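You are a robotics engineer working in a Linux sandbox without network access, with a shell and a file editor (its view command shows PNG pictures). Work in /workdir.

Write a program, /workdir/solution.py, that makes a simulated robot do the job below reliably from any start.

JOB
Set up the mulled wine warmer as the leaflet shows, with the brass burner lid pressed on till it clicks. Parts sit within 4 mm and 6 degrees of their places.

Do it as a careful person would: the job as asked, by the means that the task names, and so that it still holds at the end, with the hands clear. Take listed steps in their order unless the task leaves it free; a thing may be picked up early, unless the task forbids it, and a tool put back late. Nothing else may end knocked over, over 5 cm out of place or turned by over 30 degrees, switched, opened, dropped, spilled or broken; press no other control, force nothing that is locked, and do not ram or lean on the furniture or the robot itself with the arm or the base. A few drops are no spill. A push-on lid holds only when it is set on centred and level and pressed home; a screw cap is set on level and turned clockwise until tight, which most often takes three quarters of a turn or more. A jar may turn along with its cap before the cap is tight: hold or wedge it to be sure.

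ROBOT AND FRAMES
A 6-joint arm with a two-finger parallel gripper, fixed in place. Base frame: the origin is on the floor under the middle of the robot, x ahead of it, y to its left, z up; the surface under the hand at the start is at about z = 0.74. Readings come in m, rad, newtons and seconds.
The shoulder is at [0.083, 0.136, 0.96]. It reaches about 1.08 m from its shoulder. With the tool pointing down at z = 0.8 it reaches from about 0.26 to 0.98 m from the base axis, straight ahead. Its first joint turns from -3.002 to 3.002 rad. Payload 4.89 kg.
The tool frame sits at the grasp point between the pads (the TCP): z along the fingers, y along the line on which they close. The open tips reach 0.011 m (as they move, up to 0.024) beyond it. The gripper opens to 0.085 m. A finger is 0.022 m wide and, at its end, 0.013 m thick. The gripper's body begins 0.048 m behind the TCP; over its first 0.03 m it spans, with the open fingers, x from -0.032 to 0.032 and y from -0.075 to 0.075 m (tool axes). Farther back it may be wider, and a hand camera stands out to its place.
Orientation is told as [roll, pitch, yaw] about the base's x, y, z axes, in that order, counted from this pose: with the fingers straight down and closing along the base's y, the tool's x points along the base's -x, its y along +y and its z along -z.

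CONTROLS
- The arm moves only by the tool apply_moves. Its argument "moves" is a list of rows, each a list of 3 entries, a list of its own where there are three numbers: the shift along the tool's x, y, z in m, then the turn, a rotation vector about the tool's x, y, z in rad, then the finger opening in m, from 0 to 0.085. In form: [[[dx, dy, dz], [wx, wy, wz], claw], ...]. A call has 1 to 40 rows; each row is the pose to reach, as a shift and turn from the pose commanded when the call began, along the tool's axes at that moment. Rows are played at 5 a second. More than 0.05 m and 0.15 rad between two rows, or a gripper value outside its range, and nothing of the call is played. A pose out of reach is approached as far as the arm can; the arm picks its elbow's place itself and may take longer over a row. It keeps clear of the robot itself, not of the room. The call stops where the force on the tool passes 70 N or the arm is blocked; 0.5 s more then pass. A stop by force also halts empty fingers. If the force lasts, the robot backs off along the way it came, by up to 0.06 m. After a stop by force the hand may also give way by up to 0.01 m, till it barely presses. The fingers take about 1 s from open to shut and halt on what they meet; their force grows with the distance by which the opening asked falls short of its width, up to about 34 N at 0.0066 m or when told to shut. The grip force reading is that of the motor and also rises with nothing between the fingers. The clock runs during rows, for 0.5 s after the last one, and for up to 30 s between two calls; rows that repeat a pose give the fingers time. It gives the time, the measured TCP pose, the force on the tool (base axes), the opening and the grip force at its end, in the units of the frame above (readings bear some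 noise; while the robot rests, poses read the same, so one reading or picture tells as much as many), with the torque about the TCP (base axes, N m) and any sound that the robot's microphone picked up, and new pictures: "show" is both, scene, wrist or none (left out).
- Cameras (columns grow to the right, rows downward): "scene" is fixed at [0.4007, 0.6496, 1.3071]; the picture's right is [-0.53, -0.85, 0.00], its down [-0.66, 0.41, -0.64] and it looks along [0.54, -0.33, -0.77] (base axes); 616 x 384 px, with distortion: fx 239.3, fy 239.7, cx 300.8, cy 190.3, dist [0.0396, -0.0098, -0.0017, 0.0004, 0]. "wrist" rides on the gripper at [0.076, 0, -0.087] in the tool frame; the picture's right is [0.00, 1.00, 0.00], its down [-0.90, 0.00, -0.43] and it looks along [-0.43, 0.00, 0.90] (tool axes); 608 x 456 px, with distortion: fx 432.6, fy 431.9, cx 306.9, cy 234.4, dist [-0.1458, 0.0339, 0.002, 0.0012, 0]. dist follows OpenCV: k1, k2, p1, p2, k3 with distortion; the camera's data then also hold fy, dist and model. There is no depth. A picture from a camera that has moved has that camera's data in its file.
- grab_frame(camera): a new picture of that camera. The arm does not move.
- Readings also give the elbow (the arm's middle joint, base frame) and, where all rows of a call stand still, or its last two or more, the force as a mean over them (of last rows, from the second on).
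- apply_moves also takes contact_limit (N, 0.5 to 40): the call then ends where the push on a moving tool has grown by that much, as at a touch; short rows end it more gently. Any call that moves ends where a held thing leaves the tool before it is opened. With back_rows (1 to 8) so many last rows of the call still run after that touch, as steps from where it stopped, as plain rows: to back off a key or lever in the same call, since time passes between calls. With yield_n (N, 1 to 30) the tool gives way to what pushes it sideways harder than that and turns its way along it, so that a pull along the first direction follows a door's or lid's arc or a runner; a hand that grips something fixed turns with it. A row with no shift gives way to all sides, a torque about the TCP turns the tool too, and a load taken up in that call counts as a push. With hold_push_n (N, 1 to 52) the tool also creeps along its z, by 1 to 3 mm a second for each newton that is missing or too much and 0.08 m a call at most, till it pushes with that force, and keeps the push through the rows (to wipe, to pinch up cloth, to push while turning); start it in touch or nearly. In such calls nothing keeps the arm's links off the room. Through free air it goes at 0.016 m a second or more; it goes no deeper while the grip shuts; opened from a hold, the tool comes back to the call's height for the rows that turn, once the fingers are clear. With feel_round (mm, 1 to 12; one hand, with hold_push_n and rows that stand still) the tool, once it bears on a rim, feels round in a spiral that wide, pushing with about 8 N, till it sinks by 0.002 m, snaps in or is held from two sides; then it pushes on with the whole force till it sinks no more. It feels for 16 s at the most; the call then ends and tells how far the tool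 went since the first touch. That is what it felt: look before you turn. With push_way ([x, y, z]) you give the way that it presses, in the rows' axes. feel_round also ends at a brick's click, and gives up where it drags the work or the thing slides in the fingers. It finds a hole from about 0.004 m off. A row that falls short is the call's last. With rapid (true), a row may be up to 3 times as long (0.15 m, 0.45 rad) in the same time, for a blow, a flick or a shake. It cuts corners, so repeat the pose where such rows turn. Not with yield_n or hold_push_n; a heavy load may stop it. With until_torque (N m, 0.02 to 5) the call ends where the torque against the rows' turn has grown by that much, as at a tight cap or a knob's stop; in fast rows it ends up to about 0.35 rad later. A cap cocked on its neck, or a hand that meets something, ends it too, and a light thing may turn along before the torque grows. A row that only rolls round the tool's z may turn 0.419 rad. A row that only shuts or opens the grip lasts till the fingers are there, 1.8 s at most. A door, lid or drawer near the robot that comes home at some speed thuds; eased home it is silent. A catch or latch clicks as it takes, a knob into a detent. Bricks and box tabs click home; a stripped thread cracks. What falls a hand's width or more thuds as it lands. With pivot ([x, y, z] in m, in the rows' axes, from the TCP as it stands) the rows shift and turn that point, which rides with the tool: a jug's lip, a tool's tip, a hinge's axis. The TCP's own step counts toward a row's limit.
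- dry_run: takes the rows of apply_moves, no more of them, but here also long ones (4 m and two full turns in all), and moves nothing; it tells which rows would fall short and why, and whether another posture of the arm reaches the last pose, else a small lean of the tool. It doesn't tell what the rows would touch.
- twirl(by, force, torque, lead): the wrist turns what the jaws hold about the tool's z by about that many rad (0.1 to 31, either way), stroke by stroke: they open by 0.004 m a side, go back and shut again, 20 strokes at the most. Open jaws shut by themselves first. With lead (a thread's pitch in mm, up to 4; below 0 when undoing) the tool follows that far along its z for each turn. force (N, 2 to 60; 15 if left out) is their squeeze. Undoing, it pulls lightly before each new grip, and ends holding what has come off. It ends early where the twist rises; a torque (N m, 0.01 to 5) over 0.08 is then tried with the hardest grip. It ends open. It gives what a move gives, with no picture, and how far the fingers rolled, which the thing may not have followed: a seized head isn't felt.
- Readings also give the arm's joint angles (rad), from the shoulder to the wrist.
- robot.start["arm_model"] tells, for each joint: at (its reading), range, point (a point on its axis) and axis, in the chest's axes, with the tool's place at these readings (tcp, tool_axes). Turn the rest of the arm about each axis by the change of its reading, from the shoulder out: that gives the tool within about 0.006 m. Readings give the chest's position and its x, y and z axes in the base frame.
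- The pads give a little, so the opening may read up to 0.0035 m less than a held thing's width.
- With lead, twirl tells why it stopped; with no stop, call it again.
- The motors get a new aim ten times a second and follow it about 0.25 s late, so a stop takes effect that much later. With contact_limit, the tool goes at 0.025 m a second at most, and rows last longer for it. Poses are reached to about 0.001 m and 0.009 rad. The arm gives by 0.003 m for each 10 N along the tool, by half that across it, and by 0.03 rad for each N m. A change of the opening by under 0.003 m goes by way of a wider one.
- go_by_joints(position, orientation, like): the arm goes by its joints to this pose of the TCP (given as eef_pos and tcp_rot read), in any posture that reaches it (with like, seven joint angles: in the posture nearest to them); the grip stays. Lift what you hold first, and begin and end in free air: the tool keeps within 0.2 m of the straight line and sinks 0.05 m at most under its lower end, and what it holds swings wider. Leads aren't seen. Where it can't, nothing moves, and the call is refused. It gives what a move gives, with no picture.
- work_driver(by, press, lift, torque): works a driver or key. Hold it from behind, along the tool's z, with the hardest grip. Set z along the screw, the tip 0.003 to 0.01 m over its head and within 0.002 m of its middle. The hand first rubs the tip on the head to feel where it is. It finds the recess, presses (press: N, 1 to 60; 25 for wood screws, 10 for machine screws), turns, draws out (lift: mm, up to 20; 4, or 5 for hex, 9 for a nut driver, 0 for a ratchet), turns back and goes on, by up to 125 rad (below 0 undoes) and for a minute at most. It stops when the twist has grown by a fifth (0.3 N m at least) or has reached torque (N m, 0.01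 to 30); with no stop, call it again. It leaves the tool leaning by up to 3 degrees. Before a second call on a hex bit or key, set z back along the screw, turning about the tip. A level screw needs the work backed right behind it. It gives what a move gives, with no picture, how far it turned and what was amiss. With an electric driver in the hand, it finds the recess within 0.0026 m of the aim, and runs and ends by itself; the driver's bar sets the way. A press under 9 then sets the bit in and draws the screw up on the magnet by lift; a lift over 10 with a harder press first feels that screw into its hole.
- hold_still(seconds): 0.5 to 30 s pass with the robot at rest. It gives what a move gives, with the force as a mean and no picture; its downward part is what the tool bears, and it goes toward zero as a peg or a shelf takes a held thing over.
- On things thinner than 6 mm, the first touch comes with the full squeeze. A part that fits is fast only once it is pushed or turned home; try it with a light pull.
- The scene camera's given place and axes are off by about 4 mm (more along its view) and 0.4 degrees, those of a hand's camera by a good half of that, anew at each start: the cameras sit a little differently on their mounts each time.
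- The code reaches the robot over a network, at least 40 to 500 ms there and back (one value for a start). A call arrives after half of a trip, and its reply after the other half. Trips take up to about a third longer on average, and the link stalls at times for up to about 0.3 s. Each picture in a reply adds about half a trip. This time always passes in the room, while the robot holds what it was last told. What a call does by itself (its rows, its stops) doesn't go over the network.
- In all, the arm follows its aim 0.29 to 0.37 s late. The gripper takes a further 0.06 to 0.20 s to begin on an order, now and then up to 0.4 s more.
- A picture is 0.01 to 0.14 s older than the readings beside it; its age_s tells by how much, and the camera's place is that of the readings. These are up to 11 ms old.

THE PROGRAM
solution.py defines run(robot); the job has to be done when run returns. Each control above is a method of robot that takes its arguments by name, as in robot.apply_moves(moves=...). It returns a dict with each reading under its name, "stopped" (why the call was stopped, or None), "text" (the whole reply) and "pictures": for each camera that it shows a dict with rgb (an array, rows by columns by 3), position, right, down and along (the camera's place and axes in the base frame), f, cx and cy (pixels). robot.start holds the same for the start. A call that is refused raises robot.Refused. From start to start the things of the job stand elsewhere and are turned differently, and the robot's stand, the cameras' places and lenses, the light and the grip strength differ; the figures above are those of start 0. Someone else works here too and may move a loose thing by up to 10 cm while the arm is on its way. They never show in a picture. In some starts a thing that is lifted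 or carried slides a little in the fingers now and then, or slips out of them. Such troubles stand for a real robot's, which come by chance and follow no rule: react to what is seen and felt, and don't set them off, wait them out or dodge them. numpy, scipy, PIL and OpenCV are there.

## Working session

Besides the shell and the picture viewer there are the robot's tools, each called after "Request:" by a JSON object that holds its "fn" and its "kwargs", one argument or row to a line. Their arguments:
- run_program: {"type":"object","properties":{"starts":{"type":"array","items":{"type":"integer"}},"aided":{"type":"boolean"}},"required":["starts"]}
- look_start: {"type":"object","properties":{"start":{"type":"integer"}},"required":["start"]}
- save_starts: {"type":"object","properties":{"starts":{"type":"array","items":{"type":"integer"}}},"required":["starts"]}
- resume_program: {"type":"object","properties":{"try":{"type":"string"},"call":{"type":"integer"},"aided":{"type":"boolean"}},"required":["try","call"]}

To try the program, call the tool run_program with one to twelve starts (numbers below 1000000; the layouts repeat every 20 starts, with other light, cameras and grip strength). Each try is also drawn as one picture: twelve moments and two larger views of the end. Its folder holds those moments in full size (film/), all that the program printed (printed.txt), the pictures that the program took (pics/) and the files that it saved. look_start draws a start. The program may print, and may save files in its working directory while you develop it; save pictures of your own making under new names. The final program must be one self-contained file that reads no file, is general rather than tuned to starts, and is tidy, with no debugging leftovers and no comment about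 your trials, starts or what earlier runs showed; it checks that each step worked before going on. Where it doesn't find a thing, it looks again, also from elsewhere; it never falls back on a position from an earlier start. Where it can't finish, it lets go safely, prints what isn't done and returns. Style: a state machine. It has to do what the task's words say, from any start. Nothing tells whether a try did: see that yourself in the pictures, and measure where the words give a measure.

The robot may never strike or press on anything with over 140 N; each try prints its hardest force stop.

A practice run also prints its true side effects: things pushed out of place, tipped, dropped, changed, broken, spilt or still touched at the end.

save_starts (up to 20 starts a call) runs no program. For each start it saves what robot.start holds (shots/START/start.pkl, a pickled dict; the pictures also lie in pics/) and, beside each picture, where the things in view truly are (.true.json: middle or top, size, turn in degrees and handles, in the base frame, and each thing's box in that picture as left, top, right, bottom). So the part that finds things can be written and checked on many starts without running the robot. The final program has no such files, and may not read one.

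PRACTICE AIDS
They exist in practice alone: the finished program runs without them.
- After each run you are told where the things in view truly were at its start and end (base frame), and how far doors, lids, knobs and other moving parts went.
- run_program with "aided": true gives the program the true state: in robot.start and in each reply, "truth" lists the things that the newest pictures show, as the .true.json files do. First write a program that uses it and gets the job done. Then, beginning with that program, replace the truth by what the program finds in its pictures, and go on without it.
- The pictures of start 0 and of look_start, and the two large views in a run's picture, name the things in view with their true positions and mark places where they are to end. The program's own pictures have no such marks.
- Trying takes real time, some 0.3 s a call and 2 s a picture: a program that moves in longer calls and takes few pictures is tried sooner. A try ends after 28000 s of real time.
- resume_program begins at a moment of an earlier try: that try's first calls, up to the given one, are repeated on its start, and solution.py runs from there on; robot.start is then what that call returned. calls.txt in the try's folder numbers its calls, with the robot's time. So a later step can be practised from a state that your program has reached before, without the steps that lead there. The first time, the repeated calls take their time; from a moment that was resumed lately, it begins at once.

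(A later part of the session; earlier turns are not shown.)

```bash
cd /workdir; cat src/b_arm.py src/c_shapes.py
```

```text
# ---------------------------------------------------------------- the arm

ARM_AXIS = np.array([0.06, 0.0, 0.96])      # the first joint's axis, at the shoulder's height
ARM_LENGTH = 0.817                          # upper arm and forearm together
ROLL = 2.7                                  # how far the wrist is rolled at most, either way


def arm_bearing(point):
    """Direction of the arm's plane with the wrist at a point: the wrist is offset from it."""
    return bearing(point - ARM_AXIS) - np.arcsin(0.134 / max(apart(point, ARM_AXIS), 0.2))


def wrist_joints(pose):
    """The middles of the wrist's three housings, from the hand to the forearm."""
    last = place(pose) - 0.242 * pose[:3, 2]
    left = heading(arm_bearing(last) + np.pi / 2)
    back = np.cross(left, pose[:3, 2])
    middle = last + 0.1 * back / np.linalg.norm(back)
    return last, middle, middle - 0.127 * left


def wrist_roll(pose):
    last, middle, _ = wrist_joints(pose)
    return bearing((middle - last) @ pose[:3, :3])


def stretch(pose):
    """How far the arm is stretched out; 1 with the elbow straight."""
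    return np.linalg.norm(wrist_joints(pose)[2] - ARM_AXIS) / ARM_LENGTH


def cramp(pose):
    """How much too near to the robot the hand or the wrist is."""
    return max(0.0, 0.24 - apart(place(pose), ARM_AXIS),
               0.225 + 0.06 * lean_of(pose) - apart(wrist_joints(pose)[1], ARM_AXIS))


def reachable(pose):
    return (stretch(pose) < 0.985 and not cramp(pose) and abs(wrist_roll(pose)) < ROLL
            and min(joint[2] for joint in wrist_joints(pose)) > TABLE + 0.09)


def within_reach(pose):
    """The pose, rolled back and moved toward or away from the robot if the arm needs that."""
    outward = heading(bearing(place(pose) - ARM_AXIS))
    for _ in range(5):
        shift = cramp(pose) - max(0.0, stretch(pose) - 0.985) * ARM_LENGTH
        if not shift:
            break
        pose = shifted(pose, shift * outward)
    roll = wrist_roll(pose)
    return pose @ level(0 * UP, roll - np.clip(roll, -ROLL - 0.15, ROLL + 0.15))


def path(start, goal, step=0.035, swing=0.13):
    """Poses along a straight line; the wrist rolls the way that stays inside its range."""
    yaws = [arm_bearing(place(pose)) + wrist_roll(pose) for pose in (start, goal)]
    leans = [turn(-yaw * UP) @ pose[:3, :3] for yaw, pose in zip(yaws, (start, goal))]
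    lean = rotvec(leans[1] @ leans[0].T)
    shift, spin = place(goal) - place(start), yaws[1] - yaws[0]
    count = max(1, int(np.ceil(max(np.linalg.norm(shift) / step, np.linalg.norm(spin * UP + lean) / swing))))
    return [rigid(place(start) + t * shift, turn((yaws[0] + t * spin) * UP) @ turn(t * lean) @ leans[0])
            for t in np.arange(1, count + 1) / count]


def through(start, corners, *steps):
    """Poses along straight lines from one corner to the next."""
    poses = [start]
    for corner in corners:
        if np.abs(corner - poses[-1]).max() > 1e-4:
            poses += path(poses[-1], corner, *steps)
    return poses[1:] or poses


class Arm:
    """Moves the tool to poses in the base frame and keeps track of the commanded pose."""

    ROWS = 40

    def __init__(self, robot):
        self.robot = robot
        self.reading = robot.start
        self.aim = self.pose
        self.claw = OPEN
        self.heard = ""

    @property
    def pose(self):
        rotation = Rotation.from_euler("xyz", self.reading["tcp_rot"]).as_matrix()
        return rigid(self.reading["eef_pos"], rotation @ FINGERS_DOWN)

    @property
    def opening(self):
        return self.reading["opening"]

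    @property
    def holds(self):
        return self.opening > 0.002 and self.reading["grip_force"] > 1.0

    def rows(self, poses):
        steps = [inverse(self.aim) @ pose for pose in poses]
        return [[place(s).tolist(), rotvec(s[:3, :3]).tolist(), float(self.claw)] for s in steps]

    def play(self, poses, **options):
        """Plays the poses; tells whether the tool got to the last one without a stop."""
        for first in range(0, len(poses), self.ROWS):
            chunk = poses[first:first + self.ROWS]
            self.reading = self.robot.apply_moves(moves=self.rows(chunk), **options)
            self.heard += str(self.reading.get("heard", ""))
            self.aim = chunk[-1]
            if self.reading["stopped"] or np.linalg.norm(place(self.aim) - place(self.pose)) > 0.015:
                self.aim = self.pose
                return False
        return True

    def move(self, goal, step=0.035, **options):
        poses = path(self.aim, goal, step)
        return self.play(poses + poses[-1:], **options)

    def land(self, goal, **options):
        """Moves to a pose and corrects what the readings show to be left over."""
        done = self.move(goal, **options)
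        for _ in range(4):
            shift, spin = place(goal) - place(self.pose), rotvec(goal[:3, :3] @ self.pose[:3, :3].T)
            if not done or (np.abs(shift).max() < 0.0005 and np.abs(spin).max() < 0.005):
                break
            done = self.move(moved(self.aim, 0.8 * np.concatenate([shift, spin])))
        return done

    def lift(self, height, step=0.02, **options):
        return self.move(shifted(self.aim, height * UP), step, **options)

    def grip(self, claw):
        self.claw = claw
        return self.play([self.aim] * 2)

    def unload(self):
        """Eases off a downward push."""
        for _ in range(6):
            push = self.reading["ft_force"][2]
            if push > 2.5:
                self.lift(0.00025 * push + 0.0005, 0.004)
            self.aim = self.pose

    def take_posture(self, base, shoulder, elbow):
        """Goes to these angles of the first three joints, with the fingers down."""
        like, model = [base, shoulder, 0.0, elbow, shoulder + elbow, np.pi / 2, 0.0], self.robot.start["arm_model"]
        pose = rigid(self.reading["chest position"], np.transpose(self.reading["chest axes"]))
        for point, axis, angle in zip(model["point"], model["axis"], np.subtract(like, model["at"])):
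            pose = pose @ rigid(point, turn(angle * np.array(axis))) @ inverse(rigid(point))
        self.reading = self.robot.go_by_joints(position=apply(pose, np.array(model["tcp"])).tolist(),
                                               orientation=[0.0, 0.0, wrap(base)], like=like)
        self.aim = self.pose

    def unfold(self):
        """Swings an arm that is bent over backward up, over and round to face its work."""
        base, shoulder = self.reading["joint angles"][:2]
        if shoulder < -0.8:
            facing = float(np.clip(arm_bearing(place(self.pose)), -1.1, 1.1))
            self.take_posture(base, -1.3, 1.1)
            for angle in np.linspace(base, facing, 3):
                self.take_posture(float(angle), -0.1, 1.1)
            self.take_posture(facing, -0.1, 1.55)

# ---------------------------------------------------------------- shapes
# A shape's frame is at the middle of its underside, z up, x along its length.

def circle(radius, z, count=40):
    angles = np.arange(count) * 2 * np.pi / count
    return np.column_stack([radius * np.cos(angles), radius * np.sin(angles), np.full(count, z)])


def lathe(*profile):
    """A convex round body from (radius, z) pairs."""
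    return np.vstack([circle(radius, z, 48) for radius, z in profile])


def box(xs, ys, zs):
    return np.array([[x, y, z] for x in xs for y in ys for z in zs], float)


def both_ends(points):
    return [points, points * [-1, -1, 1]]


def facing(direction, cone):
    """Says from where a mark can be seen: within this many degrees of a direction."""
    return np.cos(np.radians(cone)) * direction / np.linalg.norm(direction, axis=-1, keepdims=True)


ABOVE, BELOW, ANYWHERE = facing(UP, 75), facing(-UP, 75), 0 * UP
OUTSIDE = facing(circle(1.0, 0.0, 600), 70)     # for each point of a rim on an outer wall


def edge(points, tangents, contrast, seen_from):
    """An edge has a row for each point: place, tangent, from where it is seen, contrast."""
    return np.column_stack([*np.broadcast_arrays(points, tangents, seen_from), np.full(len(points), contrast)])


def rim(radius, z, seen_from=ABOVE, contrast=0):
    points = circle(radius, z, 600)
    return edge(points, np.cross(UP, points) / radius, contrast, seen_from)


def ridge(start, end, contrast=0, seen_from=ABOVE):
    start, end = np.array(start, float), np.array(end, float)
    points = start + np.outer((np.arange(60) + 0.5) / 60, end - start)
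    return edge(points, (end - start) / np.linalg.norm(end - start), contrast, seen_from)


@dataclass(eq=False)
class Shape:
    pieces: list                                    # convex bodies, as their corners
    edges: list = field(default_factory=list)       # edges that show inside the outline
    paint: list = field(default_factory=list)       # (colour, points that have it, from where)
    period: float = 0.0                             # turn after which it looks the same; 0: round
    core: "Shape" = None                            # what looks the same at any turn
    core_offset: float = 0.006                      # how far the core may be found from the middle
    contrast: int = 0                               # -1: darker than what is around it
    fine: list = field(default_factory=list)        # edges that only a close view shows
    lying: list = field(default_factory=list)       # edges that show when it lies, and mirrors the table at its outline
    walls: list = None                              # the convex bodies of a thing that is hollow
    tipped: tuple = ()                              # tilts at which it may come to rest after a fall

    @property
    def corners(self):
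        return np.vstack(self.pieces)

    def bottom(self, pose):
        return apply(pose, self.corners)[:, 2].min()

    def swung(self, pose, rotation):
        """A pose turned about the shape's middle."""
        middle = rigid(apply(pose, self.corners[:, 2].max() / 2 * UP))
        return middle @ rigid(rotation=turn(rotation)) @ inverse(middle) @ pose

    def resting(self, tilt, z=TABLE):
        """Its pose over the origin, tipped by an angle and lying on a level plane."""
        pose = rigid(rotation=turn([0, tilt, 0]))
        corners = apply(pose, self.corners)
        return shifted(pose, [-corners[:, 0].mean(), 0.0, z - corners[:, 2].min()])


def make_stand():
    plate = np.vstack([circle(radius, z, 24) + [x, y, 0] for radius, z in ((0.0198, 0), (0.0198, 0.009), (0.019, 0.01))
                       for x in (-0.08, 0.08) for y in (-0.04, 0.04)])
    pieces, thickness = [plate], (0.0793, 0.0847)
    for outline in ([(0.0258, 0.01), (0.0136, 0.0495)], [(0.0136, 0.0495), (0.0136, 0.1257)],
                    [(0.0136, 0.1257), (0.0207, 0.1423), (0.0207, 0.15)]):
        pieces += both_ends(np.vstack([box(thickness, (-y, y), [z]) for y, z in outline]))
    prong = [(0.0133, 0.15), (0.0207, 0.15), (0.0207, 0.17), (0.017, 0.17), (0.0133, 0.162)]
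    for side in (-1, 1):
        pieces += both_ends(np.vstack([box(thickness, [side * y], [z]) for y, z in prong]))
    dark = ("dark", np.vstack([circle(0.05, 0.01, 12), circle(0.036, 0.01, 8)]), ANYWHERE)
    core = Shape([], paint=[dark, ("light", circle(0.125, 0.0, 16), ANYWHERE)])
    return Shape(pieces, paint=[dark], period=np.pi, core=core, core_offset=0.04, contrast=-1)


def make_kettle():
    body = lathe((0.055, 0.0), (0.059, 0.004), (0.06, 0.08))
    arm = box((0.059, 0.088), (-0.012, 0.012), (0.077, 0.08))
    block = np.vstack([box((0.0874, 0.1197), (-0.0114, 0.0114), (0.074, 0.0868)),
                       box((0.0897, 0.1174), (-0.0136, 0.0136), (0.074, 0.0868)),
                       box((0.0897, 0.1174), (-0.0114, 0.0114), (0.0717, 0.089))])
    lip = rim(0.058, 0.08)
    sides = [ridge((end * 0.061, y, 0.08), (end * 0.083, y, 0.08)) for end in (-1, 1) for y in (-0.012, 0.012)]
    wall = circle(0.059, 0.08, 24)
    handles = both_ends(np.vstack([box((0.066, 0.074), (-0.005, 0.005), [0.08]),
                                   box((0.097, 0.11), (-0.005, 0.005), [0.089])]))
    ends = [*both_ends(arm), *both_ends(block)]
    staves = [np.vstack([circle(radius, z, 20)[[k - 1, k]] for radius in (0.058, 0.0605) for z in (0.0, 0.08)])
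              for k in range(20)]
    return Shape([body, *ends], [lip, rim(0.06, 0.08), *sides], [("warm", np.vstack([wall, *handles]), ANYWHERE)], np.pi,
                 Shape([body], [lip], [("copper", wall, ANYWHERE)]), 0.009,
                 walls=[lathe((0.058, 0.0), (0.058, 0.004)), *staves, *ends])


def make_cradle():
    ring = lathe((0.0269, 0.0), (0.0276, 0.0173))
    strip = box((-0.0853, 0.0853), (-0.0117, 0.0117), (0.0, 0.0033))
    rims = [rim(0.0275, 0.017), rim(0.0238, 0.016)]
    steel = ("plain", circle(0.014, 0.003, 8), ANYWHERE)
    slots = [ridge((x + side * 0.0014, -0.013, 0.0037), (x + side * 0.0014, 0.013, 0.0037), side)
             for x in (-0.012, 0.0, 0.012) for side in (-1, 1)]
    return Shape([ring, strip], rims + slots, [steel], np.pi, Shape([ring], rims, [steel]), tipped=(np.pi,))


def on_leaflet(points):
    """Points given across and up the leaflet's face, which leans back."""
    across, up = np.array(points, float).T
    return np.column_stack([across - 0.134, up * 0.5, up * 0.866])


def make_leaflet():
    """Its frame is on its lower edge, under the dark picture "from above"."""
    board = on_leaflet([(x, y) for x in (-0.21, 0.21) for y in (0.0, 0.305)])
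    foot = box((-0.344, 0.076), (0.0, 0.193), [0.0])
    frame = [ridge(*on_leaflet(ends), 0, ANYWHERE) for ends in (
        [(0.09, 0.02), (0.178, 0.02)], [(0.09, 0.079), (0.178, 0.079)],
        [(0.084, 0.024), (0.084, 0.04)], [(0.184, 0.024), (0.184, 0.04)])]
    ink = on_leaflet([(x, y) for x in (0.092, 0.176) for y in (0.028, 0.036, 0.064, 0.072)]
                     + [(-0.016, 0.028), (0.016, 0.025), (-0.154, 0.209), (-0.122, 0.2)])
    paper = on_leaflet([(x, y) for x in (-0.18, -0.09, -0.05, 0.05) for y in (0.025, 0.05, 0.07)])
    pot = on_leaflet([(-0.006, 0.047), (0.006, 0.047), (-0.137, 0.137)])
    core = Shape([], paint=[("dark", circle(0.042, 0.043, 16), ANYWHERE), ("light", circle(0.075, 0.043, 12), ANYWHERE)])
    paint = [("dark", ink, ANYWHERE), ("light", paper, ANYWHERE), ("copper", pot, ANYWHERE)]
    return Shape([np.vstack([board, foot])], frame, paint, 2 * np.pi, core, 0.04)


def make_cup():
    edges = [rim(0.024, 0.0344), rim(0.0208, 0.0344), rim(0.0225, 0.0, BELOW)]
    bead = [rim(0.0242, 0.0272, OUTSIDE, -1), rim(0.0242, 0.0292, OUTSIDE, 1)]
    paint = [("blue", circle(0.012, 0.032, 8), ABOVE), ("plain", circle(0.012, 0.0, 8), BELOW)]
    return Shape([lathe((0.0225, 0.0), (0.0242, 0.0015), (0.0242, 0.0344))], edges, paint,
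                 fine=bead, tipped=(np.pi / 2, np.pi))


def make_lid():
    return Shape([lathe((0.0274, 0.0), (0.0274, 0.0104)), lathe((0.016, 0.01), (0.016, 0.022))],
                 [rim(0.0107, 0.0224), rim(0.0245, 0.0, BELOW)],
                 [("brass", circle(0.022, 0.01, 12), ANYWHERE)], tipped=(np.pi,))


def make_basket():
    pieces = [lathe((0.019, 0.0), (0.0197, 0.004), (0.0197, 0.05)), lathe((0.02, 0.05), (0.02, 0.0583))]
    edges = [rim(0.0168, 0.0583), rim(0.019, 0.0, BELOW)]
    band = [rim(0.02, 0.0583, OUTSIDE), rim(0.02, 0.0488, OUTSIDE, -1), rim(0.02, 0.0507, OUTSIDE, 1)]
    seam = [rim(0.02, 0.049, OUTSIDE, 1), rim(0.02, 0.0506, OUTSIDE, -1)]
    side = facing(heading(np.pi), 50)
    paint = [("copper", circle(0.011, 0.055, 10), ABOVE), ("plain", circle(0.0205, 0.058, 12), ANYWHERE),
             ("plain", circle(0.011, 0.0, 10), BELOW),
             ("pierced", box([-0.016], (-0.013, 0.0, 0.013), (0.011, 0.027, 0.043)), side),
             ("unpierced", np.vstack([box([0.0], (-0.028, 0.028), (0.015, 0.04)),
                                      box([-0.018], (-0.008, 0.008), (-0.003, 0.056))]), side)]
    return Shape(pieces, edges, paint, fine=band, lying=seam, tipped=(np.pi / 2, np.pi))


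def make_loaf():
    return Shape([lathe((0.021, 0.0), (0.0228, 0.002), (0.0202, 0.05), (0.013, 0.092), (0.0046, 0.102))], [],
                 [("smooth", np.outer((0.01, 0.03, 0.05, 0.07, 0.085), UP), ANYWHERE)], tipped=(1.63,))


SHAPES = {"stand": make_stand(), "leaflet": make_leaflet(), "kettle": make_kettle(), "cup": make_cup(),
          "lid": make_lid(), "basket": make_basket(), "cradle": make_cradle(), "loaf": make_loaf()}


def finger_pieces(opening):
    """The two fingers with their links, in the tool's frame."""
    half = opening / 2
    tip = 0.024 - 0.013 * (opening / OPEN) ** 2.3
    pad = box((-0.0115, 0.0115), (half, half + 0.014), (tip - 0.04, tip))
    link = box((-0.02, 0.02), (half, half + 0.036), (tip - 0.06, tip - 0.036))
    return both_ends(pad) + both_ends(link)
```

```bash
cd /workdir; cat src/d_vision.py src/e_finder.py
```

```text
# ---------------------------------------------------------------- pictures

def ramp(value, low, high):
    return np.clip((value - low) / (high - low), 0, 1).astype(np.float32)


def dottedness(grey):
    """For each pixel, how thick small dark dots lie around it."""
    shade = np.log(cv2.GaussianBlur(grey, (0, 0), 0.85) + 20)
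    xx, yy, xy = (cv2.Sobel(shade, cv2.CV_32F, *order) / 4 for order in ((2, 0), (0, 2), (1, 1)))
    return cv2.GaussianBlur(np.maximum((xx + yy) / 2 - np.hypot((xx - yy) / 2, xy), 0), (0, 0), 3.5)


def nudge(six):
    return rigid(six[:3], turn(six[3:6]))


class View:
    """A picture with its camera. mount is how far the camera sits from its stated place."""

    DIRECTIONS = 12

    def __init__(self, picture, mount=None, hand=None, opening=OPEN):
        axes = np.column_stack([picture["right"], picture["down"], picture["along"]])
        self.stated = rigid(picture["position"], Rotation.from_matrix(axes).as_matrix())
        self.mount = np.zeros(6) if mount is None else mount
        self.hand = hand
        self.focal = np.array([picture["f"], picture.get("fy", picture["f"])])
        self.centre = np.array([picture["cx"], picture["cy"]])
        self.dist = np.array(picture.get("dist", np.zeros(5)), float)
        self.rgb = np.asarray(picture["rgb"])[:, :, :3]
        self.size = np.array(self.rgb.shape[1::-1])
        self.blocked = self.mask([] if hand is None else [apply(hand, piece) for piece in finger_pieces(opening)])
        smooth = cv2.GaussianBlur(self.rgb.astype(np.float32), (0, 0), 0.8)
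        self.slope = np.stack([cv2.Sobel(smooth, cv2.CV_32F, 1 - k, k, ksize=3) / 8 for k in (0, 1)])
        self.steepness = np.sqrt((self.slope ** 2).sum((0, 3)))
        self.noise = max(0.5, np.median(self.steepness[(self.blocked == 0) & (self.rgb.min(2) < 250)]))
        self.maps = {}

    @property
    def pose(self):
        return self.stated @ nudge(self.mount)

    def from_hand(self):
        """The same picture with the tool's frame in place of the base's."""
        view = copy(self)
        view.stated, view.hand = inverse(self.hand) @ self.stated, np.eye(4)
        return view

    def flat(self, points, pose=None):
        """Undistorted picture coordinates of points, and their depth."""
        local = apply(inverse(self.pose if pose is None else pose), points)
        return local[..., :2] / np.maximum(local[..., 2:], 0.005), local[..., 2]

    def project(self, points, pose=None):
        flat, _ = self.flat(points, pose)
        x, y = flat[..., 0], flat[..., 1]
        k1, k2, p1, p2, k3 = self.dist
        r = np.minimum(x * x + y * y, 3.0)
        gain = 1 + r * (k1 + r * (k2 + r * k3))
        return self.centre + self.focal * np.stack([x * gain + 2 * p1 * x * y + p2 * (r + 2 * x * x),
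                                                    y * gain + 2 * p2 * x * y + p1 * (r + 2 * y * y)], -1)

    def on_plane(self, pixels, z):
        """Where the pixels' rays meet a level plane; far off where they don't."""
        matrix = np.array([[self.focal[0], 0, self.centre[0]], [0, self.focal[1], self.centre[1]], [0, 0, 1]])
        flat = cv2.undistortPoints(pixels.reshape(-1, 1, 2).astype(float), matrix, self.dist)[:, 0]
        rays = np.column_stack([flat, np.ones(len(flat))]) @ self.pose[:3, :3].T
        return place(self.pose) + rays * (z - self.pose[2, 3]) / np.minimum(rays[:, 2:], -0.01)

    def mask(self, pieces):
        mask = np.zeros(self.rgb.shape[:2], np.uint8)
        for piece in pieces:
            if self.flat(piece)[1].max() > 0.02:
                pixels = np.clip(self.project(piece), -3000, 3000).round().astype(np.int32)
                cv2.fillConvexPoly(mask, cv2.convexHull(pixels), 1)
        return cv2.dilate(mask, np.ones((7, 7), np.uint8))

    def past(self, pieces):
        """The same picture less what these bodies hide."""
        view = copy(self)
        view.blocked = self.blocked | self.mask(pieces)
        return view

    def index(self, pixels):
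        """Rows and columns of pixels, and which of them can be seen."""
        whole = np.clip(pixels, 0, self.size - 1).round().astype(int)
        inside = ((pixels > 2) & (pixels < self.size - 3)).all(-1)
        return whole[..., 1], whole[..., 0], inside & (self.blocked[whole[..., 1], whole[..., 0]] == 0)

    def colour(self, name):
        """For each pixel, from 0 to 1, how much it has this colour."""
        if name not in self.maps:
            rgb = cv2.GaussianBlur(self.rgb.astype(np.float32), (0, 0), 0.7)
            grey = rgb.mean(2)
            white = np.median(rgb[grey >= np.percentile(grey, 55)], axis=0)
            hue, saturation, value = cv2.split(cv2.cvtColor(rgb / white, cv2.COLOR_RGB2HSV))
            tinted = ramp(saturation, 0.22, 0.4) * ramp(value, 0.08, 0.16)
            light = ramp(value, 0.42, 0.58)
            edges = cv2.GaussianBlur(self.steepness, (0, 0), 1.5)
            pierced = ramp(dottedness(grey), 0.001, 0.003)
            self.maps.update(
                dark=(1 - light) * (1 - tinted * ramp(saturation, 0.4, 0.6)),
                light=light * (1 - tinted),
                plain=1 - ramp(saturation, 0.35, 0.55),
                smooth=ramp(value, 0.5, 0.7) * (1 - tinted) * (1 - ramp(edges - self.noise, 6, 14)),
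                pierced=pierced * (1 - tinted),
                unpierced=1 - pierced,
                blue=ramp(saturation, 0.1, 0.25) * ramp(abs(hue - 205), 35, 20) * ramp(value, 0.2, 0.35),
                warm=ramp(saturation, 0.15, 0.35) * ramp(abs(hue - 33), 35, 27),
                brass=tinted * ramp(abs(hue - 46), 16, 10),
                copper=tinted * ramp(abs(wrap(hue - 20, 360)), 22, 15))
        return self.maps[name]

    def edge_maps(self, slack):
        """For each direction and pixel, from 0 to 1: is an edge that faces this way near?"""
        if slack not in self.maps:
            gx, gy = self.slope
            xx, yy, xy = (gx * gx).sum(2), (gy * gy).sum(2), (gx * gy).sum(2)
            steep, facing = np.sqrt(xx + yy), 0.5 * np.arctan2(2 * xy, xx - yy)
            steep = np.maximum(steep - 0.7 * cv2.GaussianBlur(steep, (0, 0), 3) - self.noise, 0)
            strength = steep / (steep + 1.5 * self.noise + 0.5)
            disc = cv2.getStructuringElement(cv2.MORPH_ELLIPSE, (2 * slack + 1,) * 2)
            maps = np.stack([
                cv2.dilate(strength * np.maximum(np.cos(2 * (facing - k * np.pi / self.DIRECTIONS)), 0) ** 2, disc)
                for k in range(self.DIRECTIONS)])
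            self.maps[slack] = maps - 0.5 * np.roll(maps, self.DIRECTIONS // 2, axis=0)
        return self.maps[slack]

    def nearest_edges(self, pixels, normals, reach, contrast):
        """How far along each normal the likeliest edge lies, and whether there is one."""
        steps = np.arange(-reach - 0.5, reach + 0.75, 0.5)
        along = (pixels[:, None] + normals[:, None] * steps[:, None]).astype(np.float32)
        slope = np.stack([cv2.remap(part, along, None, cv2.INTER_CUBIC, borderMode=cv2.BORDER_REPLICATE)
                          for part in self.slope], -1)
        across = np.einsum("nsck,nk->nsc", slope, normals)
        steep = np.linalg.norm(across, axis=2)
        askew = np.linalg.norm(np.einsum("nsck,nk->nsc", slope, normals[:, ::-1] * [1, -1]), axis=2)
        middle = steep[:, 1:-1]
        peak = (middle >= steep[:, 2:]) & (middle > steep[:, :-2]) & (middle > 2.2 * self.noise)
        peak &= (askew[:, 1:-1] < 0.6 * middle) & (contrast[:, None] * across.sum(2)[:, 1:-1] <= 0)
        merit = peak * np.sqrt(middle) * np.exp(-0.5 * (steps[1:-1] / (0.6 * reach)) ** 2)
        best, each = merit.argmax(1) + 1, np.arange(len(pixels))
        before, at, after = (steep[each, best + k] for k in (-1, 0, 1))
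        offset = steps[best] + 0.25 * (before - after) / np.minimum(before - 2 * at + after, -1e-6)
        return offset, merit.max(1) > 0


def pixel_size(view, point):
    return np.linalg.norm(point - place(view.pose)) / view.focal[0]


def is_close(view, pose):
    return bool(pixel_size(view, place(pose)) < 0.00043)


def in_sight(view, pose, points, seen_from):
    """Which marks on a shape face the camera."""
    to_camera = apply(inverse(pose), place(view.pose)) - points
    return (seen_from * (to_camera / np.linalg.norm(to_camera, axis=-1, keepdims=True) - seen_from)).sum(-1) >= 0


def paint_in_sight(view, shape, pose):
    return [(name, apply(pose, points)) for name, points, seen_from in shape.paint
            if in_sight(view, pose, points.mean(0), seen_from)]


def trace(view, shape, pose, spacing=4.0):
    """The shape's outline and inner edges as this view has them.

    Gives points in the shape's frame, their pixels, their normals in the picture
    (outward on the outline) and the contrast to be expected at each.
    """
    hulls = []
    for piece in shape.pieces:
        flat = view.flat(apply(pose, piece))[0] * view.focal
        order = cv2.convexHull(flat.astype(np.float32), returnPoints=False)[:, 0]
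        if len(order) > 2:
            hulls.append((piece[order], flat[order]))
    runs = []
    for corners, flat in hulls:
        sides = np.roll(corners, -1, 0) - corners
        lengths = np.linalg.norm(np.roll(flat, -1, 0) - flat, axis=1)
        ends = np.cumsum(lengths)
        marks = np.arange(spacing / 2, ends[-1], max(spacing, ends[-1] / 400))
        side = np.searchsorted(ends, marks)
        points = corners[side] + sides[side] * (1 - (ends[side] - marks) / lengths[side])[:, None]
        seen = view.flat(apply(pose, points))[0] * view.focal
        free = np.ones(len(points), bool)
        for _, other in hulls:
            if other is not flat:
                way = np.roll(other, -1, 0) - other
                way /= np.linalg.norm(way, axis=1, keepdims=True) + 1e-9
                to = seen[:, None] - other
                free &= (way[:, 0] * to[..., 1] - way[:, 1] * to[..., 0]).min(1) < -0.7
        tangents = sides[side] / np.linalg.norm(sides[side], axis=1, keepdims=True)
        runs.append(edge(points, tangents, shape.contrast, ANYWHERE)[free])
    for line in shape.edges + (shape.lying if is_lying(pose) else shape.fine * is_close(view, pose)):
        pitch = np.linalg.norm(np.diff(view.flat(apply(pose, line[:, :3]))[0] * view.focal, axis=0), axis=1).mean()
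        line = line[::max(1, round(spacing / max(pitch, 0.01)))]
        runs.append(line[in_sight(view, pose, line[:, :3], line[:, 6:9])])
    runs = np.vstack(runs + [np.zeros((0, 10))])
    pixels = view.project(apply(pose, runs[:, :3]))
    way = view.project(apply(pose, runs[:, :3] + 1e-4 * runs[:, 3:6])) - pixels
    normals = way[:, ::-1] * [1, -1] / (np.linalg.norm(way, axis=1, keepdims=True) + 1e-12)
    return runs[:, :3], pixels, normals, runs[:, 9]


def seen_mean(values, seen):
    """Mean over the last axis of what can be seen; less where under 70 % can."""
    return (values * seen).sum(-1) / np.maximum(seen.sum(-1), 0.7 * seen.shape[-1])


def paint_scores(view, shape, pose, shifts):
    scores, paint = np.ones(len(shifts)), paint_in_sight(view, shape, pose)
    for name, points in paint:
        rows, columns, seen = view.index(view.project(points + shifts[:, None]))
        scores *= np.maximum(seen_mean(view.colour(name)[rows, columns], seen), 0.02) ** (1 / len(paint))
    return scores


def scan(view, shape, pose, shifts, slack, most=70):
    """How well edges and colours agree with the shape at each shift from a pose."""
    paint = paint_scores(view, shape, pose, shifts)
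    likely = paint > 0.25
    if not likely.any():
        return 0 * paint
    points, _, normals, _ = trace(view, shape, pose)
    if not len(points):
        return paint
    keep = np.linspace(0, len(points) - 1, min(most, len(points))).astype(int)
    facing = np.round(np.arctan2(normals[keep, 1], normals[keep, 0]) / np.pi * View.DIRECTIONS).astype(int)
    rows, columns, seen = view.index(view.project(apply(pose, points[keep]) + shifts[likely, None]))
    scores = np.zeros(len(shifts))
    scores[likely] = seen_mean(view.edge_maps(slack)[facing % View.DIRECTIONS, rows, columns], seen)
    return scores * (0.3 + 0.7 * paint)


def grid(reach, step):
    ticks = np.arange(-round(reach / step), round(reach / step) + 1) * step
    return box(ticks, ticks, [0.0])


def search_near(view, shape, pose, reach, swing=np.pi):
    """The best pose within a reach and a turn about the vertical from a given one."""
    pixel = pixel_size(view, place(pose))
    step = max(2.5 * pixel, reach / 9)
    slack = int(np.clip(round(0.6 * step / pixel), 1, 6))
    shifts, yaws = grid(reach, step), [0.0]
    if shape.period:
        swing = min(swing, shape.period / 2)
        yaw_step = np.clip(1.6 * step / np.abs(shape.corners[:, 0]).max(), 0.03, 0.15)
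        yaws = np.arange(-swing, swing + 1e-6, yaw_step)
    best = (-1.0, pose)
    for yaw in yaws:
        turned = rigid(place(pose), turn(yaw * UP) @ pose[:3, :3])
        scores = scan(view, shape, turned, shifts, slack)
        if scores.max() > best[0]:
            best = (scores.max(), shifted(turned, shifts[scores.argmax()]))
    return best[1]


def candidates(view, shape, rests, allowed, count):
    """The likeliest poses in the whole picture for a shape in one of these poses, shifted about."""
    core, tile = shape.core or shape, 24
    stride = 5 if view.pose[2, 3] - rests[0][2, 3] < 0.42 and view.hand is not None else 3
    columns, rows = np.meshgrid(*[np.arange(0, size, stride) for size in view.size])
    places = view.on_plane(np.stack([columns, rows], -1), rests[0][2, 3]).reshape(*rows.shape, 3)
    usable = allowed(places) & (np.linalg.norm(places - place(view.pose), axis=2) < 1.6)
    shifts, scores = places * [1, 1, 0], np.zeros((*rows.shape, len(rests)))
    for top in range(0, rows.shape[0], tile):
        for left in range(0, rows.shape[1], tile):
            part = np.s_[top:top + tile, left:left + tile]
            spots = shifts[part][usable[part]]
            if len(spots):
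                middle = spots.mean(0)
                scores[part][usable[part]] = np.transpose(
                    [scan(view, core, shifted(rest, middle), spots - middle, (stride + 1) // 2, 50) for rest in rests])
    found, best = [], scores.max(2)
    peaks = (best == maximum_filter(best, 5)) & (best > 0.1)
    for score, spot, number in sorted(zip(best[peaks], shifts[peaks], scores[peaks].argmax(1)), key=lambda peak: -peak[0]):
        pose = shifted(rests[number], spot)
        if all(apart(place(pose), place(other)) > max(0.02, shape.core_offset) for _, other in found):
            found.append((score, pose))
            if len(found) == count:
                break
    return found


ON_TABLE = (0.02, 0.02, 1e-5, 1e-5, 1e-5, 0.3)
PERCHED = (0.02, 0.02, 0.01, 0.2, 0.2, 0.3)
IN_PLACE = (0.005, 0.005, 1e-5, 1e-5, 1e-5, 0.003)
PINCHED = (0.0003, 0.0002, 0.001, 0.003, 0.005, 0.012)
HANGING = (0.003, 0.003, 0.003, 0.04, 0.04, 0.04)
MOUNT_SPREAD = np.array([0.002, 0.002, 0.004, 0.005, 0.005, 0.005])


def fit(items, spread=ON_TABLE, reaches=(5, 3, 2, 2), mount=None):
    """Refines the poses of (shape, pose, views) items on the edges in their views.

    spread is how far each pose may be off (shift, turn). With mount, the place of
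    the camera that took the views is refined too.
    """
    spreads = np.concatenate([spread] * len(items) + [MOUNT_SPREAD] * (mount is not None))
    values = np.zeros(len(spreads))
    if mount is not None:
        values[-6:] = mount

    def misses(values, matches):
        result = []
        for number, view, points, targets, normals in matches:
            camera = view.pose if mount is None else view.stated @ nudge(values[-6:])
            pose = moved(items[number][1], values[6 * number:])
            result.append(((view.project(apply(pose, points), camera) - targets) * normals).sum(1))
        return np.concatenate(result)

    for reach in reaches:
        matches = []
        for number, (shape, pose, views) in enumerate(items):
            for view in views:
                points, pixels, normals, contrast = trace(view, shape, moved(pose, values[6 * number:]))
                seen = np.flatnonzero(view.index(pixels)[2])
                if len(seen):
                    offset, found = view.nearest_edges(pixels[seen], normals[seen], reach, contrast[seen])
                    seen, offset = seen[found], offset[found, None]
                    matches.append((number, view, points[seen], pixels[seen] + offset * normals[seen], normals[seen]))
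        if not matches:
            break
        miss = misses(values, matches)
        slopes = np.column_stack([(misses(values + 1e-5 * unit, matches) - miss) / 1e-5 * size
                                  for unit, size in zip(np.eye(len(values)), spreads)])
        change = np.zeros(len(values))
        for width in reach * np.array([1.0, 0.5, 0.3, 0.25, 0.25]):
            weights = 0.5 / (1 + ((miss + slopes @ change) / width) ** 2)
            change = -np.linalg.solve(slopes.T @ (slopes * weights[:, None]) + np.eye(len(values)),
                                      slopes.T @ (weights * miss) + values / spreads)
        values += change * spreads
        if mount is not None:
            mount[:] = values[-6:]
    return [moved(pose, values[6 * number:]) for number, (_, pose, _) in enumerate(items)]


def agreement(view, shape, pose, colours=False):
    """The share of the shape's edges that the view bears out, and from 0 to 1 whether enough of them are in sight.

    With colours, the share is less for wrong ones; close up, glare makes them useless.
    """
    _, pixels, normals, contrast = trace(view, shape, pose)
    seen = view.index(pixels)[2]
    if seen.sum() < 12:
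        return 0.0, 0.0
    slack = 1.4 if is_close(view, pose) else 1.0
    offset, found = view.nearest_edges(pixels[seen], normals[seen], round(2 * slack), contrast[seen])
    edges = (found * ramp(abs(offset), 1.6 * slack, 0.7 * slack)).mean()
    if shape.lying and is_lying(pose):
        edges /= 0.8
    for name, points in paint_in_sight(view, shape, pose) if colours and not is_close(view, pose) else []:
        rows, columns, shown = view.index(view.project(points))
        edges *= ramp(view.colour(name)[rows, columns][shown].mean(), 0.0, 0.6) if shown.any() else 0.8
    return edges, max(ramp(seen.mean(), 0.2, 0.7), ramp(seen.sum(), 40, 130))

# ---------------------------------------------------------------- finding things

CERTAIN = 0.85      # a score that ends a search
SURE = 0.7          # one that tells a thing from others at a distance
SEEN = 0.55         # one that confirms it where it is expected
HINT = 0.4          # one that is worth a closer look


@dataclass
class Sighting:
    pose: np.ndarray
    score: float = 0.0


def settle(shape, pose, views, spread=ON_TABLE, reaches=(5, 3, 2, 2), colours=False):
    """Fits a shape from a guess and scores it on the two views that show it best."""
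    pose, = fit([(shape, pose, views)], spread, reaches)
    rated = sorted((agreement(view, shape, pose, colours) for view in views), key=np.prod)
    scores, weights = np.transpose(rated[-2:])
    return Sighting(pose, float(scores @ weights / max(1.0, weights.sum())))


def travelled(name, before, after):
    """How far a thing has gone between two poses, at its foot or at its ends."""
    shape = SHAPES[name]
    spin = abs(wrap(yaw_of(after) - yaw_of(before), shape.period)) if shape.period else 0.0
    axis = np.outer([0.0, shape.corners[:, 2].max()], UP)
    return max(*np.linalg.norm(apply(after, axis) - apply(before, axis), axis=1), 0.1 * spin)


def on_table(shape, pose):
    return any(np.abs(shape.resting(tilt)[2, 2:] - pose[2, 2:]).max() < 2e-4 for tilt in (0.0, *shape.tipped))


def freedom(shape, pose):
    """How a thing that was seen in this pose may be off it."""
    return ON_TABLE if on_table(shape, pose) else PERCHED


def best_of(sightings, enough):
    """The first sighting that is good enough, else the best one."""
    best = None
    for sighting in sightings:
        if best is None or sighting.score > best.score:
            best = sighting
        if best.score >= enough:
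            break
    return best


def sightings_in(views, shape, allowed, tilt=0.0, z=TABLE, spread=ON_TABLE, toward=None):
    """Fits a shape that rests on a level plane at the likely places in these views, the likeliest first."""
    rest = shape.resting(tilt, z) if tilt else level(z * UP)
    rests = [level(0 * UP, yaw) @ rest for yaw in np.radians(np.arange(0, 360, 15 if is_lying(rest) else 360))]
    guesses = [(rank, -score, view, pose) for view in views
               for rank, (score, pose) in enumerate(candidates(view, shape, rests, allowed, 4))]
    for _, _, view, pose in sorted(guesses, key=lambda guess: guess[:2]):
        if is_lying(pose):
            poses = [search_near(view, shape, shape.swung(pose, (end + by) * UP), shape.core_offset)
                     for end in (0.0, np.pi) for by in (0.0, -0.13, 0.13)]
        elif toward is None:
            poses = [search_near(view, shape, pose, shape.core_offset)]
        else:
            pose = level(place(pose), bearing(place(pose) - toward) - np.pi / 2)
            poses = [search_near(view, shape, pose, shape.core_offset, 1.4)]
        first = best_of((settle(shape, pose, [view], spread, colours=True) for pose in poses), 1.0)
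        if first.score > 0.3 and allowed(place(first.pose)):
            yield settle(shape, first.pose, views, spread, (4, 2, 2), colours=True)


def sightings_askew(views, shape, pose):
    """Fits a shape that is tilted from a pose, this way and that."""
    for tilt, way in [(0.0, 0.0), *product((0.25, 0.5, 0.8), np.arange(8) * np.pi / 4)]:
        guess = shape.swung(pose, tilt * heading(way))
        guess = shifted(guess, (shape.bottom(pose) - shape.bottom(guess)) * UP)
        found = settle(shape, guess, views, PERCHED, (12, 8, 5, 3, 2, 2), colours=True)
        if shape.bottom(found.pose) > TABLE - 0.003:
            yield found


def sightings_near(view, shape, pose, spread):
    """Fits a shape where it was last, then in wider and wider circles round that place."""
    yield settle(shape, pose, [view], spread)
    yield settle(shape, search_near(view, shape, pose, 0.02, 0.3), [view], spread, colours=True)
    tilt = min((0.0, *shape.tipped), key=lambda tilt: abs(tilt - tilt_of(pose)))
    z = TABLE if on_table(shape, pose) else shape.bottom(pose)
    yield from sightings_in([view], shape, lambda spots: apart(spots, place(pose)) < 0.16, tilt, z, spread)



def after_slide(view, shape, pose, down):
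    """The pose of a pinched part that may have slid down."""
    guesses = [shifted(pose, by * down) for by in np.arange(-0.006, 0.0121, 0.0015)]
    found = best_of((settle(shape, guess, [view], PINCHED, (3, 2, 2)) for guess in guesses), 1.0)
    slid = (place(found.pose) - place(pose)) @ down
    return shifted(pose, slid * down) if found.score > SEEN and abs(slid) > 0.0015 else pose


def after_swing(view, shape, pose):
    """The pose of a part that hangs from its wall."""
    found = settle(shape, pose, [view], HANGING, (4, 3, 2, 2))
    if found.score < SURE:
        guesses = [nudge([0, 0, by, 0, swing, 0]) @ pose for swing in (0, 0.2, -0.2) for by in (0, 0.008)]
        other = best_of((settle(shape, guess, [view], HANGING, (20, 13, 8, 5, 3, 2, 2)) for guess in guesses), SURE + 0.05)
        found = other if other.score > found.score + 0.1 else found
    return found.pose if found.score > HINT else pose


def after_spin(view, shape, pose):
    """The pose of a held part that may have turned about its own axis."""
    guesses = [pose @ level(0 * UP, spin) for spin in sorted(np.arange(-12, 13) * 0.02, key=abs)]
    found = best_of((settle(shape, guess, [view], PINCHED, (4, 3, 2)) for guess in guesses), CERTAIN)
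    spin = yaw_of(inverse(pose) @ found.pose)
    return pose @ level(0 * UP, spin) if found.score > SEEN and abs(spin) > 0.012 else pose
```

```bash
cd /workdir; cat src/f_plan.py dev/tail.py
```

```text
# ---------------------------------------------------------------- room to move

WAYS = np.vstack([circle(np.cos(up), np.sin(up), 120) for up in np.radians([-60, -30, 0, 30, 60])] + [-UP, UP])
BERTH = 0.02    # how far the hand and its load keep from other things on their way
PAD = 0.011     # the pads pinch this far beyond the tool's origin
HOUSING = lathe((0.035, -0.055), (0.06, -0.03), (0.06, 0.03), (0.035, 0.055))[::4]
KNUCKLES = box((-0.013, 0.013), (-0.076, 0.076), (-0.1, -0.024))
PALM = [lathe((0.039, -0.048), (0.039, -0.2))[::3],
        box((0.03, 0.097), (-0.016, 0.016), (-0.12, -0.077)),
        box((-0.061, -0.03), (-0.025, 0.025), (-0.12, -0.074))]


def bodies(name, pose):
    return [apply(pose, piece) for piece in SHAPES[name].pieces]


def hand_bodies(pose, pieces):
    """The hand and the wrist, with further pieces that are given in the tool's frame."""
    return [apply(pose, piece) for piece in PALM + pieces] + [HOUSING + joint for joint in wrist_joints(pose)]


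def fingers(opening):
    return [KNUCKLES, *finger_pieces(opening)]


def headroom(pose, pieces):
    """How far the hand stays over the table."""
    return np.vstack(hand_bodies(pose, pieces))[:, 2].min() - TABLE


class Room:
    """Things that stand about, each convex piece as how far it reaches in many directions."""

    def __init__(self, poses):
        self.extents = np.array([(apply(pose, piece) @ WAYS.T).max(0) for name, pose in poses.items()
                                 for piece in SHAPES[name].walls or SHAPES[name].pieces]).reshape(-1, len(WAYS))

    def gaps(self, pose, pieces):
        """The gap in each direction between each body of the hand and each of these things."""
        return np.array([(body @ WAYS.T).min(0) for body in hand_bodies(pose, pieces)])[:, None] - self.extents

    def gap(self, pose, pieces):
        return self.gaps(pose, pieces).max(2).min(initial=1.0)

    def least_height(self, pose, pieces):
        """How low the hand may be, here and turned like this, to keep clear of these things and of the table."""
        lacks, rising = BERTH - self.gaps(pose, pieces), WAYS[:, 2] > 0
        lacks = lacks[lacks[..., WAYS[:, 2] == 0].min(2) > 0]
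        return pose[2, 3] + (lacks[:, rising] / WAYS[rising, 2]).min(1).max(initial=BERTH + 0.005 - headroom(pose, pieces))

    def route(self, corners, pieces, lowest):
        """A way by these corners that is nowhere higher than it must be. It lingers at both ends, so as not to cut them."""
        start, goal = corners[0], corners[-1]
        poses = [start] + through(start, corners[1:])
        for _ in range(2):
            needs = maximum_filter([max(lowest, self.least_height(pose, pieces)) for pose in poses], 3)
            for end in (start, goal):
                needs = np.maximum(needs, [end[2, 3] - 1.5 * apart(place(pose), place(end)) for pose in poses])
            poses = [within_reach(shifted(pose, (z - pose[2, 3]) * UP)) for pose, z in zip(poses, needs)]
        legs = [through(leg[0], leg[1:], 0.045, 0.145) for leg in ([start, poses[0]], poses, [poses[-1], goal])]
        return [pose for leg in legs for pose in leg + leg[-1:]]


def risk(poses, held):
    """How far and how high a way takes a held part."""
    feet = np.array([place(pose @ held) for pose in poses])
    return np.linalg.norm(np.diff(feet, axis=0), axis=1) @ (feet[1:, 2] - TABLE + 0.02)


def backed(pose, by):
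    """The hand drawn back along its fingers."""
    return pose @ rigid([0, 0, -by])


def awkwardness(pose, gap):
    """What speaks against a pose of the hand: little room, a far roll, a stretched arm."""
    return (40 * max(0.0, 0.025 - gap) + 100 * max(0.0, 0.008 - gap) + 0.06 * wrist_roll(pose) ** 2
            + 10 * max(0.0, stretch(pose) - 0.95))


@dataclass
class Step:
    """One step of the leaflet."""
    part: str
    task: str
    base: str               # what the part rests on
    rise: float             # its underside over that of its base
    entry: float            # how far over its seat it still touches nothing
    pinch: tuple            # how high over its underside it is pinched, and how wide it is there
    waist: tuple            # the same, for a part that has tipped over
    lean: float             # how far the hand may lean at the seat
    squeeze: float = 0.0026  # how much narrower the fingers are asked to shut
    touch: float = 3.5      # the push that tells of the seat, in newtons
    topples: tuple = ()     # a tilt from which it falls onto its underside

    @property
    def shape(self):
        return SHAPES[self.part]

    @property
    def turns(self):
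        """The turns about the vertical at which the part may be set down."""
        return np.arange(0, 2 * np.pi - 0.01, self.shape.period or np.pi / 24)

    @property
    def probes(self):
        """Offsets from the seat at which to try it, one after the other."""
        ways = np.radians([0, 180, 60, 240, 120, 300])
        turns = [level(0 * UP, yaw) for yaw in (0.02, -0.02) if self.shape.period]
        return [np.eye(4), *(rigid(0.0015 * heading(way)) for way in ways), *turns,
                *(rigid(0.0028 * heading(way + np.pi / 2)) for way in ways)]

    @property
    def level(self):
        """The height of its underside over the table, once in its place."""
        return self.rise + sum(step.level for step in STEPS if step.part == self.base)

    def width(self, pose):
        return (self.waist if is_tipped(pose) else self.pinch)[1]

    def grasps(self, pose):
        """Poses of the hand that would grasp the part, each with what speaks against it."""
        if is_tipped(pose):
            yield from self.righting_grasps(pose)
            return
        for lean in (0.0, 0.15, -0.15, 0.3, -0.3, 0.45, -0.45, 0.6, -0.6):
            for yaw in np.radians(np.arange(0, 360, 15)):
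                for side, cost in self.pinches(wrap(yaw, np.pi)):
                    pinch = (self.pinch[0] + 0.008 * abs(lean)) * UP + side * heading(yaw + np.pi / 2)
                    cost += 2 * abs(lean) + (abs(lean) > self.lean + 0.01)
                    yield pose @ backed(hand_at(pinch, yaw, lean), PAD), cost

    def righting_grasps(self, pose):
        """The hand leans toward the part's top, and stands it up by leaning the other way."""
        height, width = self.waist
        if is_lying(pose):
            waist, yaws = level(apply(pose, height * UP), bearing(pose[:3, 2])), (0.0, np.pi)
        else:
            waist, yaws = pose @ rigid(height * UP, turn([np.pi, 0, 0])), self.turns[::max(1, len(self.turns) // 16)]
        for yaw in yaws:
            for lean in np.arange(-14, 13) * 0.075:
                hand = waist @ backed(hand_at(0 * UP, yaw, lean), PAD)
                lift = max(0.0, 0.003 - headroom(hand, fingers(width)))
                hand = shifted(hand, lift * UP)
                held = self.squared(inverse(hand) @ pose)
                if lift < 0.01 and Room({self.part: pose}).gap(hand, []) > 0.002:
                    for rest in self.rests(held)[:1]:
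                        gains = tilt_of(rest) < tilt_of(pose) - 0.5
                        yield hand, lean ** 2 + lean_of(rest @ inverse(held)) ** 2 + 0.3 * (lean > 0) + 3 * (not gains)

    def squared(self, held):
        """A round part's pose in the hand, spun to have its y axis along the tool's."""
        return held if self.shape.period else held @ level(0 * UP, np.arctan2(-held[1, 0], held[1, 1]))

    def rests(self, held):
        """Poses over the origin in which the hand could leave the part on the table, the most upright first."""
        rests = []
        for tilt in sorted((0.0, *self.topples, *self.shape.tipped)):
            for sign in (1, -1):
                rest = self.shape.resting(sign * tilt, TABLE + 0.016 * (tilt in self.topples))
                hand = rest @ inverse(held)
                if lean_of(hand) < 1.25 and headroom(hand, fingers(self.waist[1])) > 0.001:
                    rests.append(rest)
                    break
        return rests

    def pinches(self, askew):
        """How far beside its middle the part may be pinched by a hand turned this much from its length.

        The kettle is pinched at its wall, best with a handle between the fingers and the camera.
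        """
        if self.part == "kettle":
            return [(side, abs(askew - np.sign(side) * np.pi / 4)) for side in (-0.059, 0.059) if abs(askew) < 0.8]
        if self.part == "cradle":
            return [(0.0, 0.6 * abs(askew))] if abs(askew) < 0.55 else []
        return [(0.0, 0.0)]


STEPS = [
    Step("cup", "the fuel cup in the stand's ring", "stand", 0.010, 0.011, (0.024, 0.0478), (0.021, 0.0478), 0.15),
    Step("lid", "the burner lid pressed onto the cup", "cup", 0.028, 0.011, (0.025, 0.0316), (0.005, 0.0545), 0.1,
         topples=(1.08,)),
    Step("kettle", "the kettle in the forks", "stand", 0.073, 0.028, (0.063, 0.0052), (0.063, 0.0052), 0.3,
         squeeze=0.0052, touch=6.0),
    Step("basket", "the spice basket in the kettle's ring", "kettle", 0.004, 0.011, (0.053, 0.0397), (0.03, 0.039), 0.45),
    Step("cradle", "the sugar cradle across the kettle", "kettle", 0.080, 0.022, (0.014, 0.0547), (0.008, 0.0547), 0.6,
         topples=(1.0,)),
    Step("loaf", "the sugar loaf in the cradle", "cradle", 0.003, 0.019, (0.052, 0.0405), (0.04, 0.042), 0.6,
         squeeze=0.0034),
]


# ======== development logging
import pickle, time, traceback
INDUCE = dict(cup=1, lid=1, kettle=1, basket=1, cradle=1, loaf=1)
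SALT = 1
_LOG = open('log.txt', 'w', buffering=1)
def log(*a): print(*a, file=_LOG)
class _Spy:
    def __init__(s, robot): s._r = robot; s.start = robot.start; s.Refused = robot.Refused; s.truth = {}; s.n = 0; s.calls = 0; s.last_seen = {}; s.part = None; s.lost = None
    def __getattr__(s, k):
        f = getattr(s._r, k)
        def g(**kw):
            o = f(**kw); s.calls += 1
            if k == 'grab_frame':
                for t in o.get('truth') or []:
                    was = s.last_seen.get(t['name']); s.last_seen[t['name']] = t
                    if was and t['name'].split()[-1] != s.part and 'leaflet' not in t['name'] and np.abs(np.subtract(was['centre'], t['centre'])).max() > .0035: log('   NOTE moved', t['name'], was['centre'], t['centre'], t['tilt'])
                s.truth = {t['name'].split()[-1]: t for t in o.get('truth') or []}; s.last = o
                if s.lost in s.truth: t = s.truth[s.lost]; log('   LANDED', s.lost, t['centre'], 'foot', t['foot_top_z'][0], 'tilt', t['tilt']); s.lost = None
            else:
                opts = {a: b for a, b in kw.items() if a != 'moves'}
                log(f"   #{s.calls} {k} n={len(kw.get('moves', []))} {opts or ''} t={o.get('time')} p={o.get('eef_pos')} r={o.get('tcp_rot')} F={o.get('mean force', o.get('ft_force'))} op={o.get('opening')} g={o.get('grip_force')}", o.get('joint angles') if 'short' in o.get('text', '') else '',
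                    ('STOP ' + o['stopped'][:110]) if o.get('stopped') else '', ('HEARD ' + o['heard']) if o.get('heard') else '', 'SHORT ' + o['text'][max(0, o['text'].index('short') - 60):][:260].replace('\n', ' ') if 'short' in o.get('text', '') else '')
            return o
        return g
def _fmt(p): return f"{(place(p) * 1e3).round(1)} yaw {np.degrees(yaw_of(p)):.1f} tilt {np.degrees(tilt_of(p)):.1f}"
class DevJob(Job):
    def look(s):
        v = super().look(); r = s.robot; pic = dict(r.last['pictures']['wrist']); pic['rgb'] = cv2.imencode('.png', pic['rgb'][:, :, ::-1])[1]
        pickle.dump(dict(pic=pic, hand=v.hand, truth=r.last.get('truth'), opening=s.arm.opening, mount=s.mount.copy(), poses=dict(s.poses), held=s.held, built=list(s.built)), open(f'snap_{r.calls:03d}.pkl', 'wb'))
        log(f'   #{r.calls} look'); return v
    legs = None; lost = None
    def travel(s, goal):
        if s.legs is None: s.legs = {}; s.rng = np.random.default_rng([SALT, int(abs(s.poses['stand'][0, 3]) * 1e7) if 'stand' in s.poses else 0])
        n = s.step.part if s.held is not None else None
        if n in INDUCE and s.state_name in ('carry', 'seat'):
            left = s.legs.setdefault(n, int(s.rng.random() < 0.35) if s.rng.random() < INDUCE[n] else -1); s.legs[n] -= 1
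            if left == 0:
                poses = s.best_route(goal); poses = [p for p, q in zip(poses, [s.arm.aim] + poses) if np.abs(p - q).max() > 1e-6] or poses
                k = int(s.rng.integers(min(len(poses), 36))); rows = s.arm.rows(poses[:k + 3]); claw = s.arm.claw
                for r in rows[k:]: r[2] = s.arm.opening + 0.007
                rows += [rows[-1]] * 2
                s.arm.reading = s.robot.apply_moves(moves=rows); s.arm.aim = s.arm.pose
                log('   INDUCED', n, _fmt(poses[k] @ s.held), 'from stand %.0f' % (1e3 * apart(place(poses[k] @ s.held), place(s.poses['stand']))))
                s.robot.hold_still(seconds=1.0); s.held = None
                raise Trouble(f"The {n} slipped (induced)", s.recover)
        if n: P = s.best_route(goal); log('   ROUTE', n, ' '.join('%.0f' % (100 * ((p @ s.held)[2, 3] - TABLE)) for p in P))
        super().travel(goal)
    def tr(s, n):
        t = s.robot.truth.get(n)
        return f" TRUE {t['centre'][:2]} foot {t['foot_top_z'][0]} yaw {t['yaw']} tilt {t['tilt']}" if t else ''
    def gauge_hold(s, view):
        old = s.held; super().gauge_hold(view); n = s.step.part
        log('   HELD', n, 'same' if s.held is old else 'NEW', (place(s.held) * 1e3).round(1), 'world', _fmt(s.poses[n]), s.tr(n))
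    def follow(s, view, earlier=()):
        r = super().follow(view, earlier); n = s.step.part
        log('   FOLLOW', n, r, _fmt(s.poses[n]), s.tr(n)); return r
_best_of, _settle = best_of, settle
def settle(shape, pose, views, *a, **k):
    r = _settle(shape, pose, views, *a, **k)
    log('      settle', next(n for n, x in SHAPES.items() if x is shape), len(views), f'{r.score:.2f}', _fmt(r.pose)); return r
def _wrap(name):
    f = getattr(Job, name)
    def g(s, *a):
        log(f'== {name} {STEPS[min(len(s.built), 5)].part} call {s.robot.calls} cpu {time.process_time():.0f}')
        s.robot.part = STEPS[min(len(s.built), 5)].part
        s.state_name = name
        if name == 'recover': s.robot.lost = s.step.part
        try: r = f(s, *a)
        except Trouble as t: log('!! TROUBLE', t); raise
        if name == 'survey': log('   mount', (s.mount * 1e3).round(1), {n: _fmt(p) for n, p in s.poses.items()})
        if name == 'search': log('   FOUND', s.step.part, _fmt(s.poses[s.step.part]), s.tr(s.step.part))
        if name == 'accept': log('   CHECKED', s.built[-1], _fmt(s.poses[s.built[-1]]), s.tr(s.built[-1]))
        return r
    setattr(DevJob, name, g)
for _n in [n for n in vars(Job) if n in 'get_ready survey begin search approach grasp carry review seat press check accept back_off recover finish give_up put_down'.split()]: _wrap(_n)
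DevJob.TROUBLES = 8
def run(robot):
    try: job = DevJob(_Spy(robot)); job.run(job.get_ready)
    except Exception: log(traceback.format_exc()); raise
```

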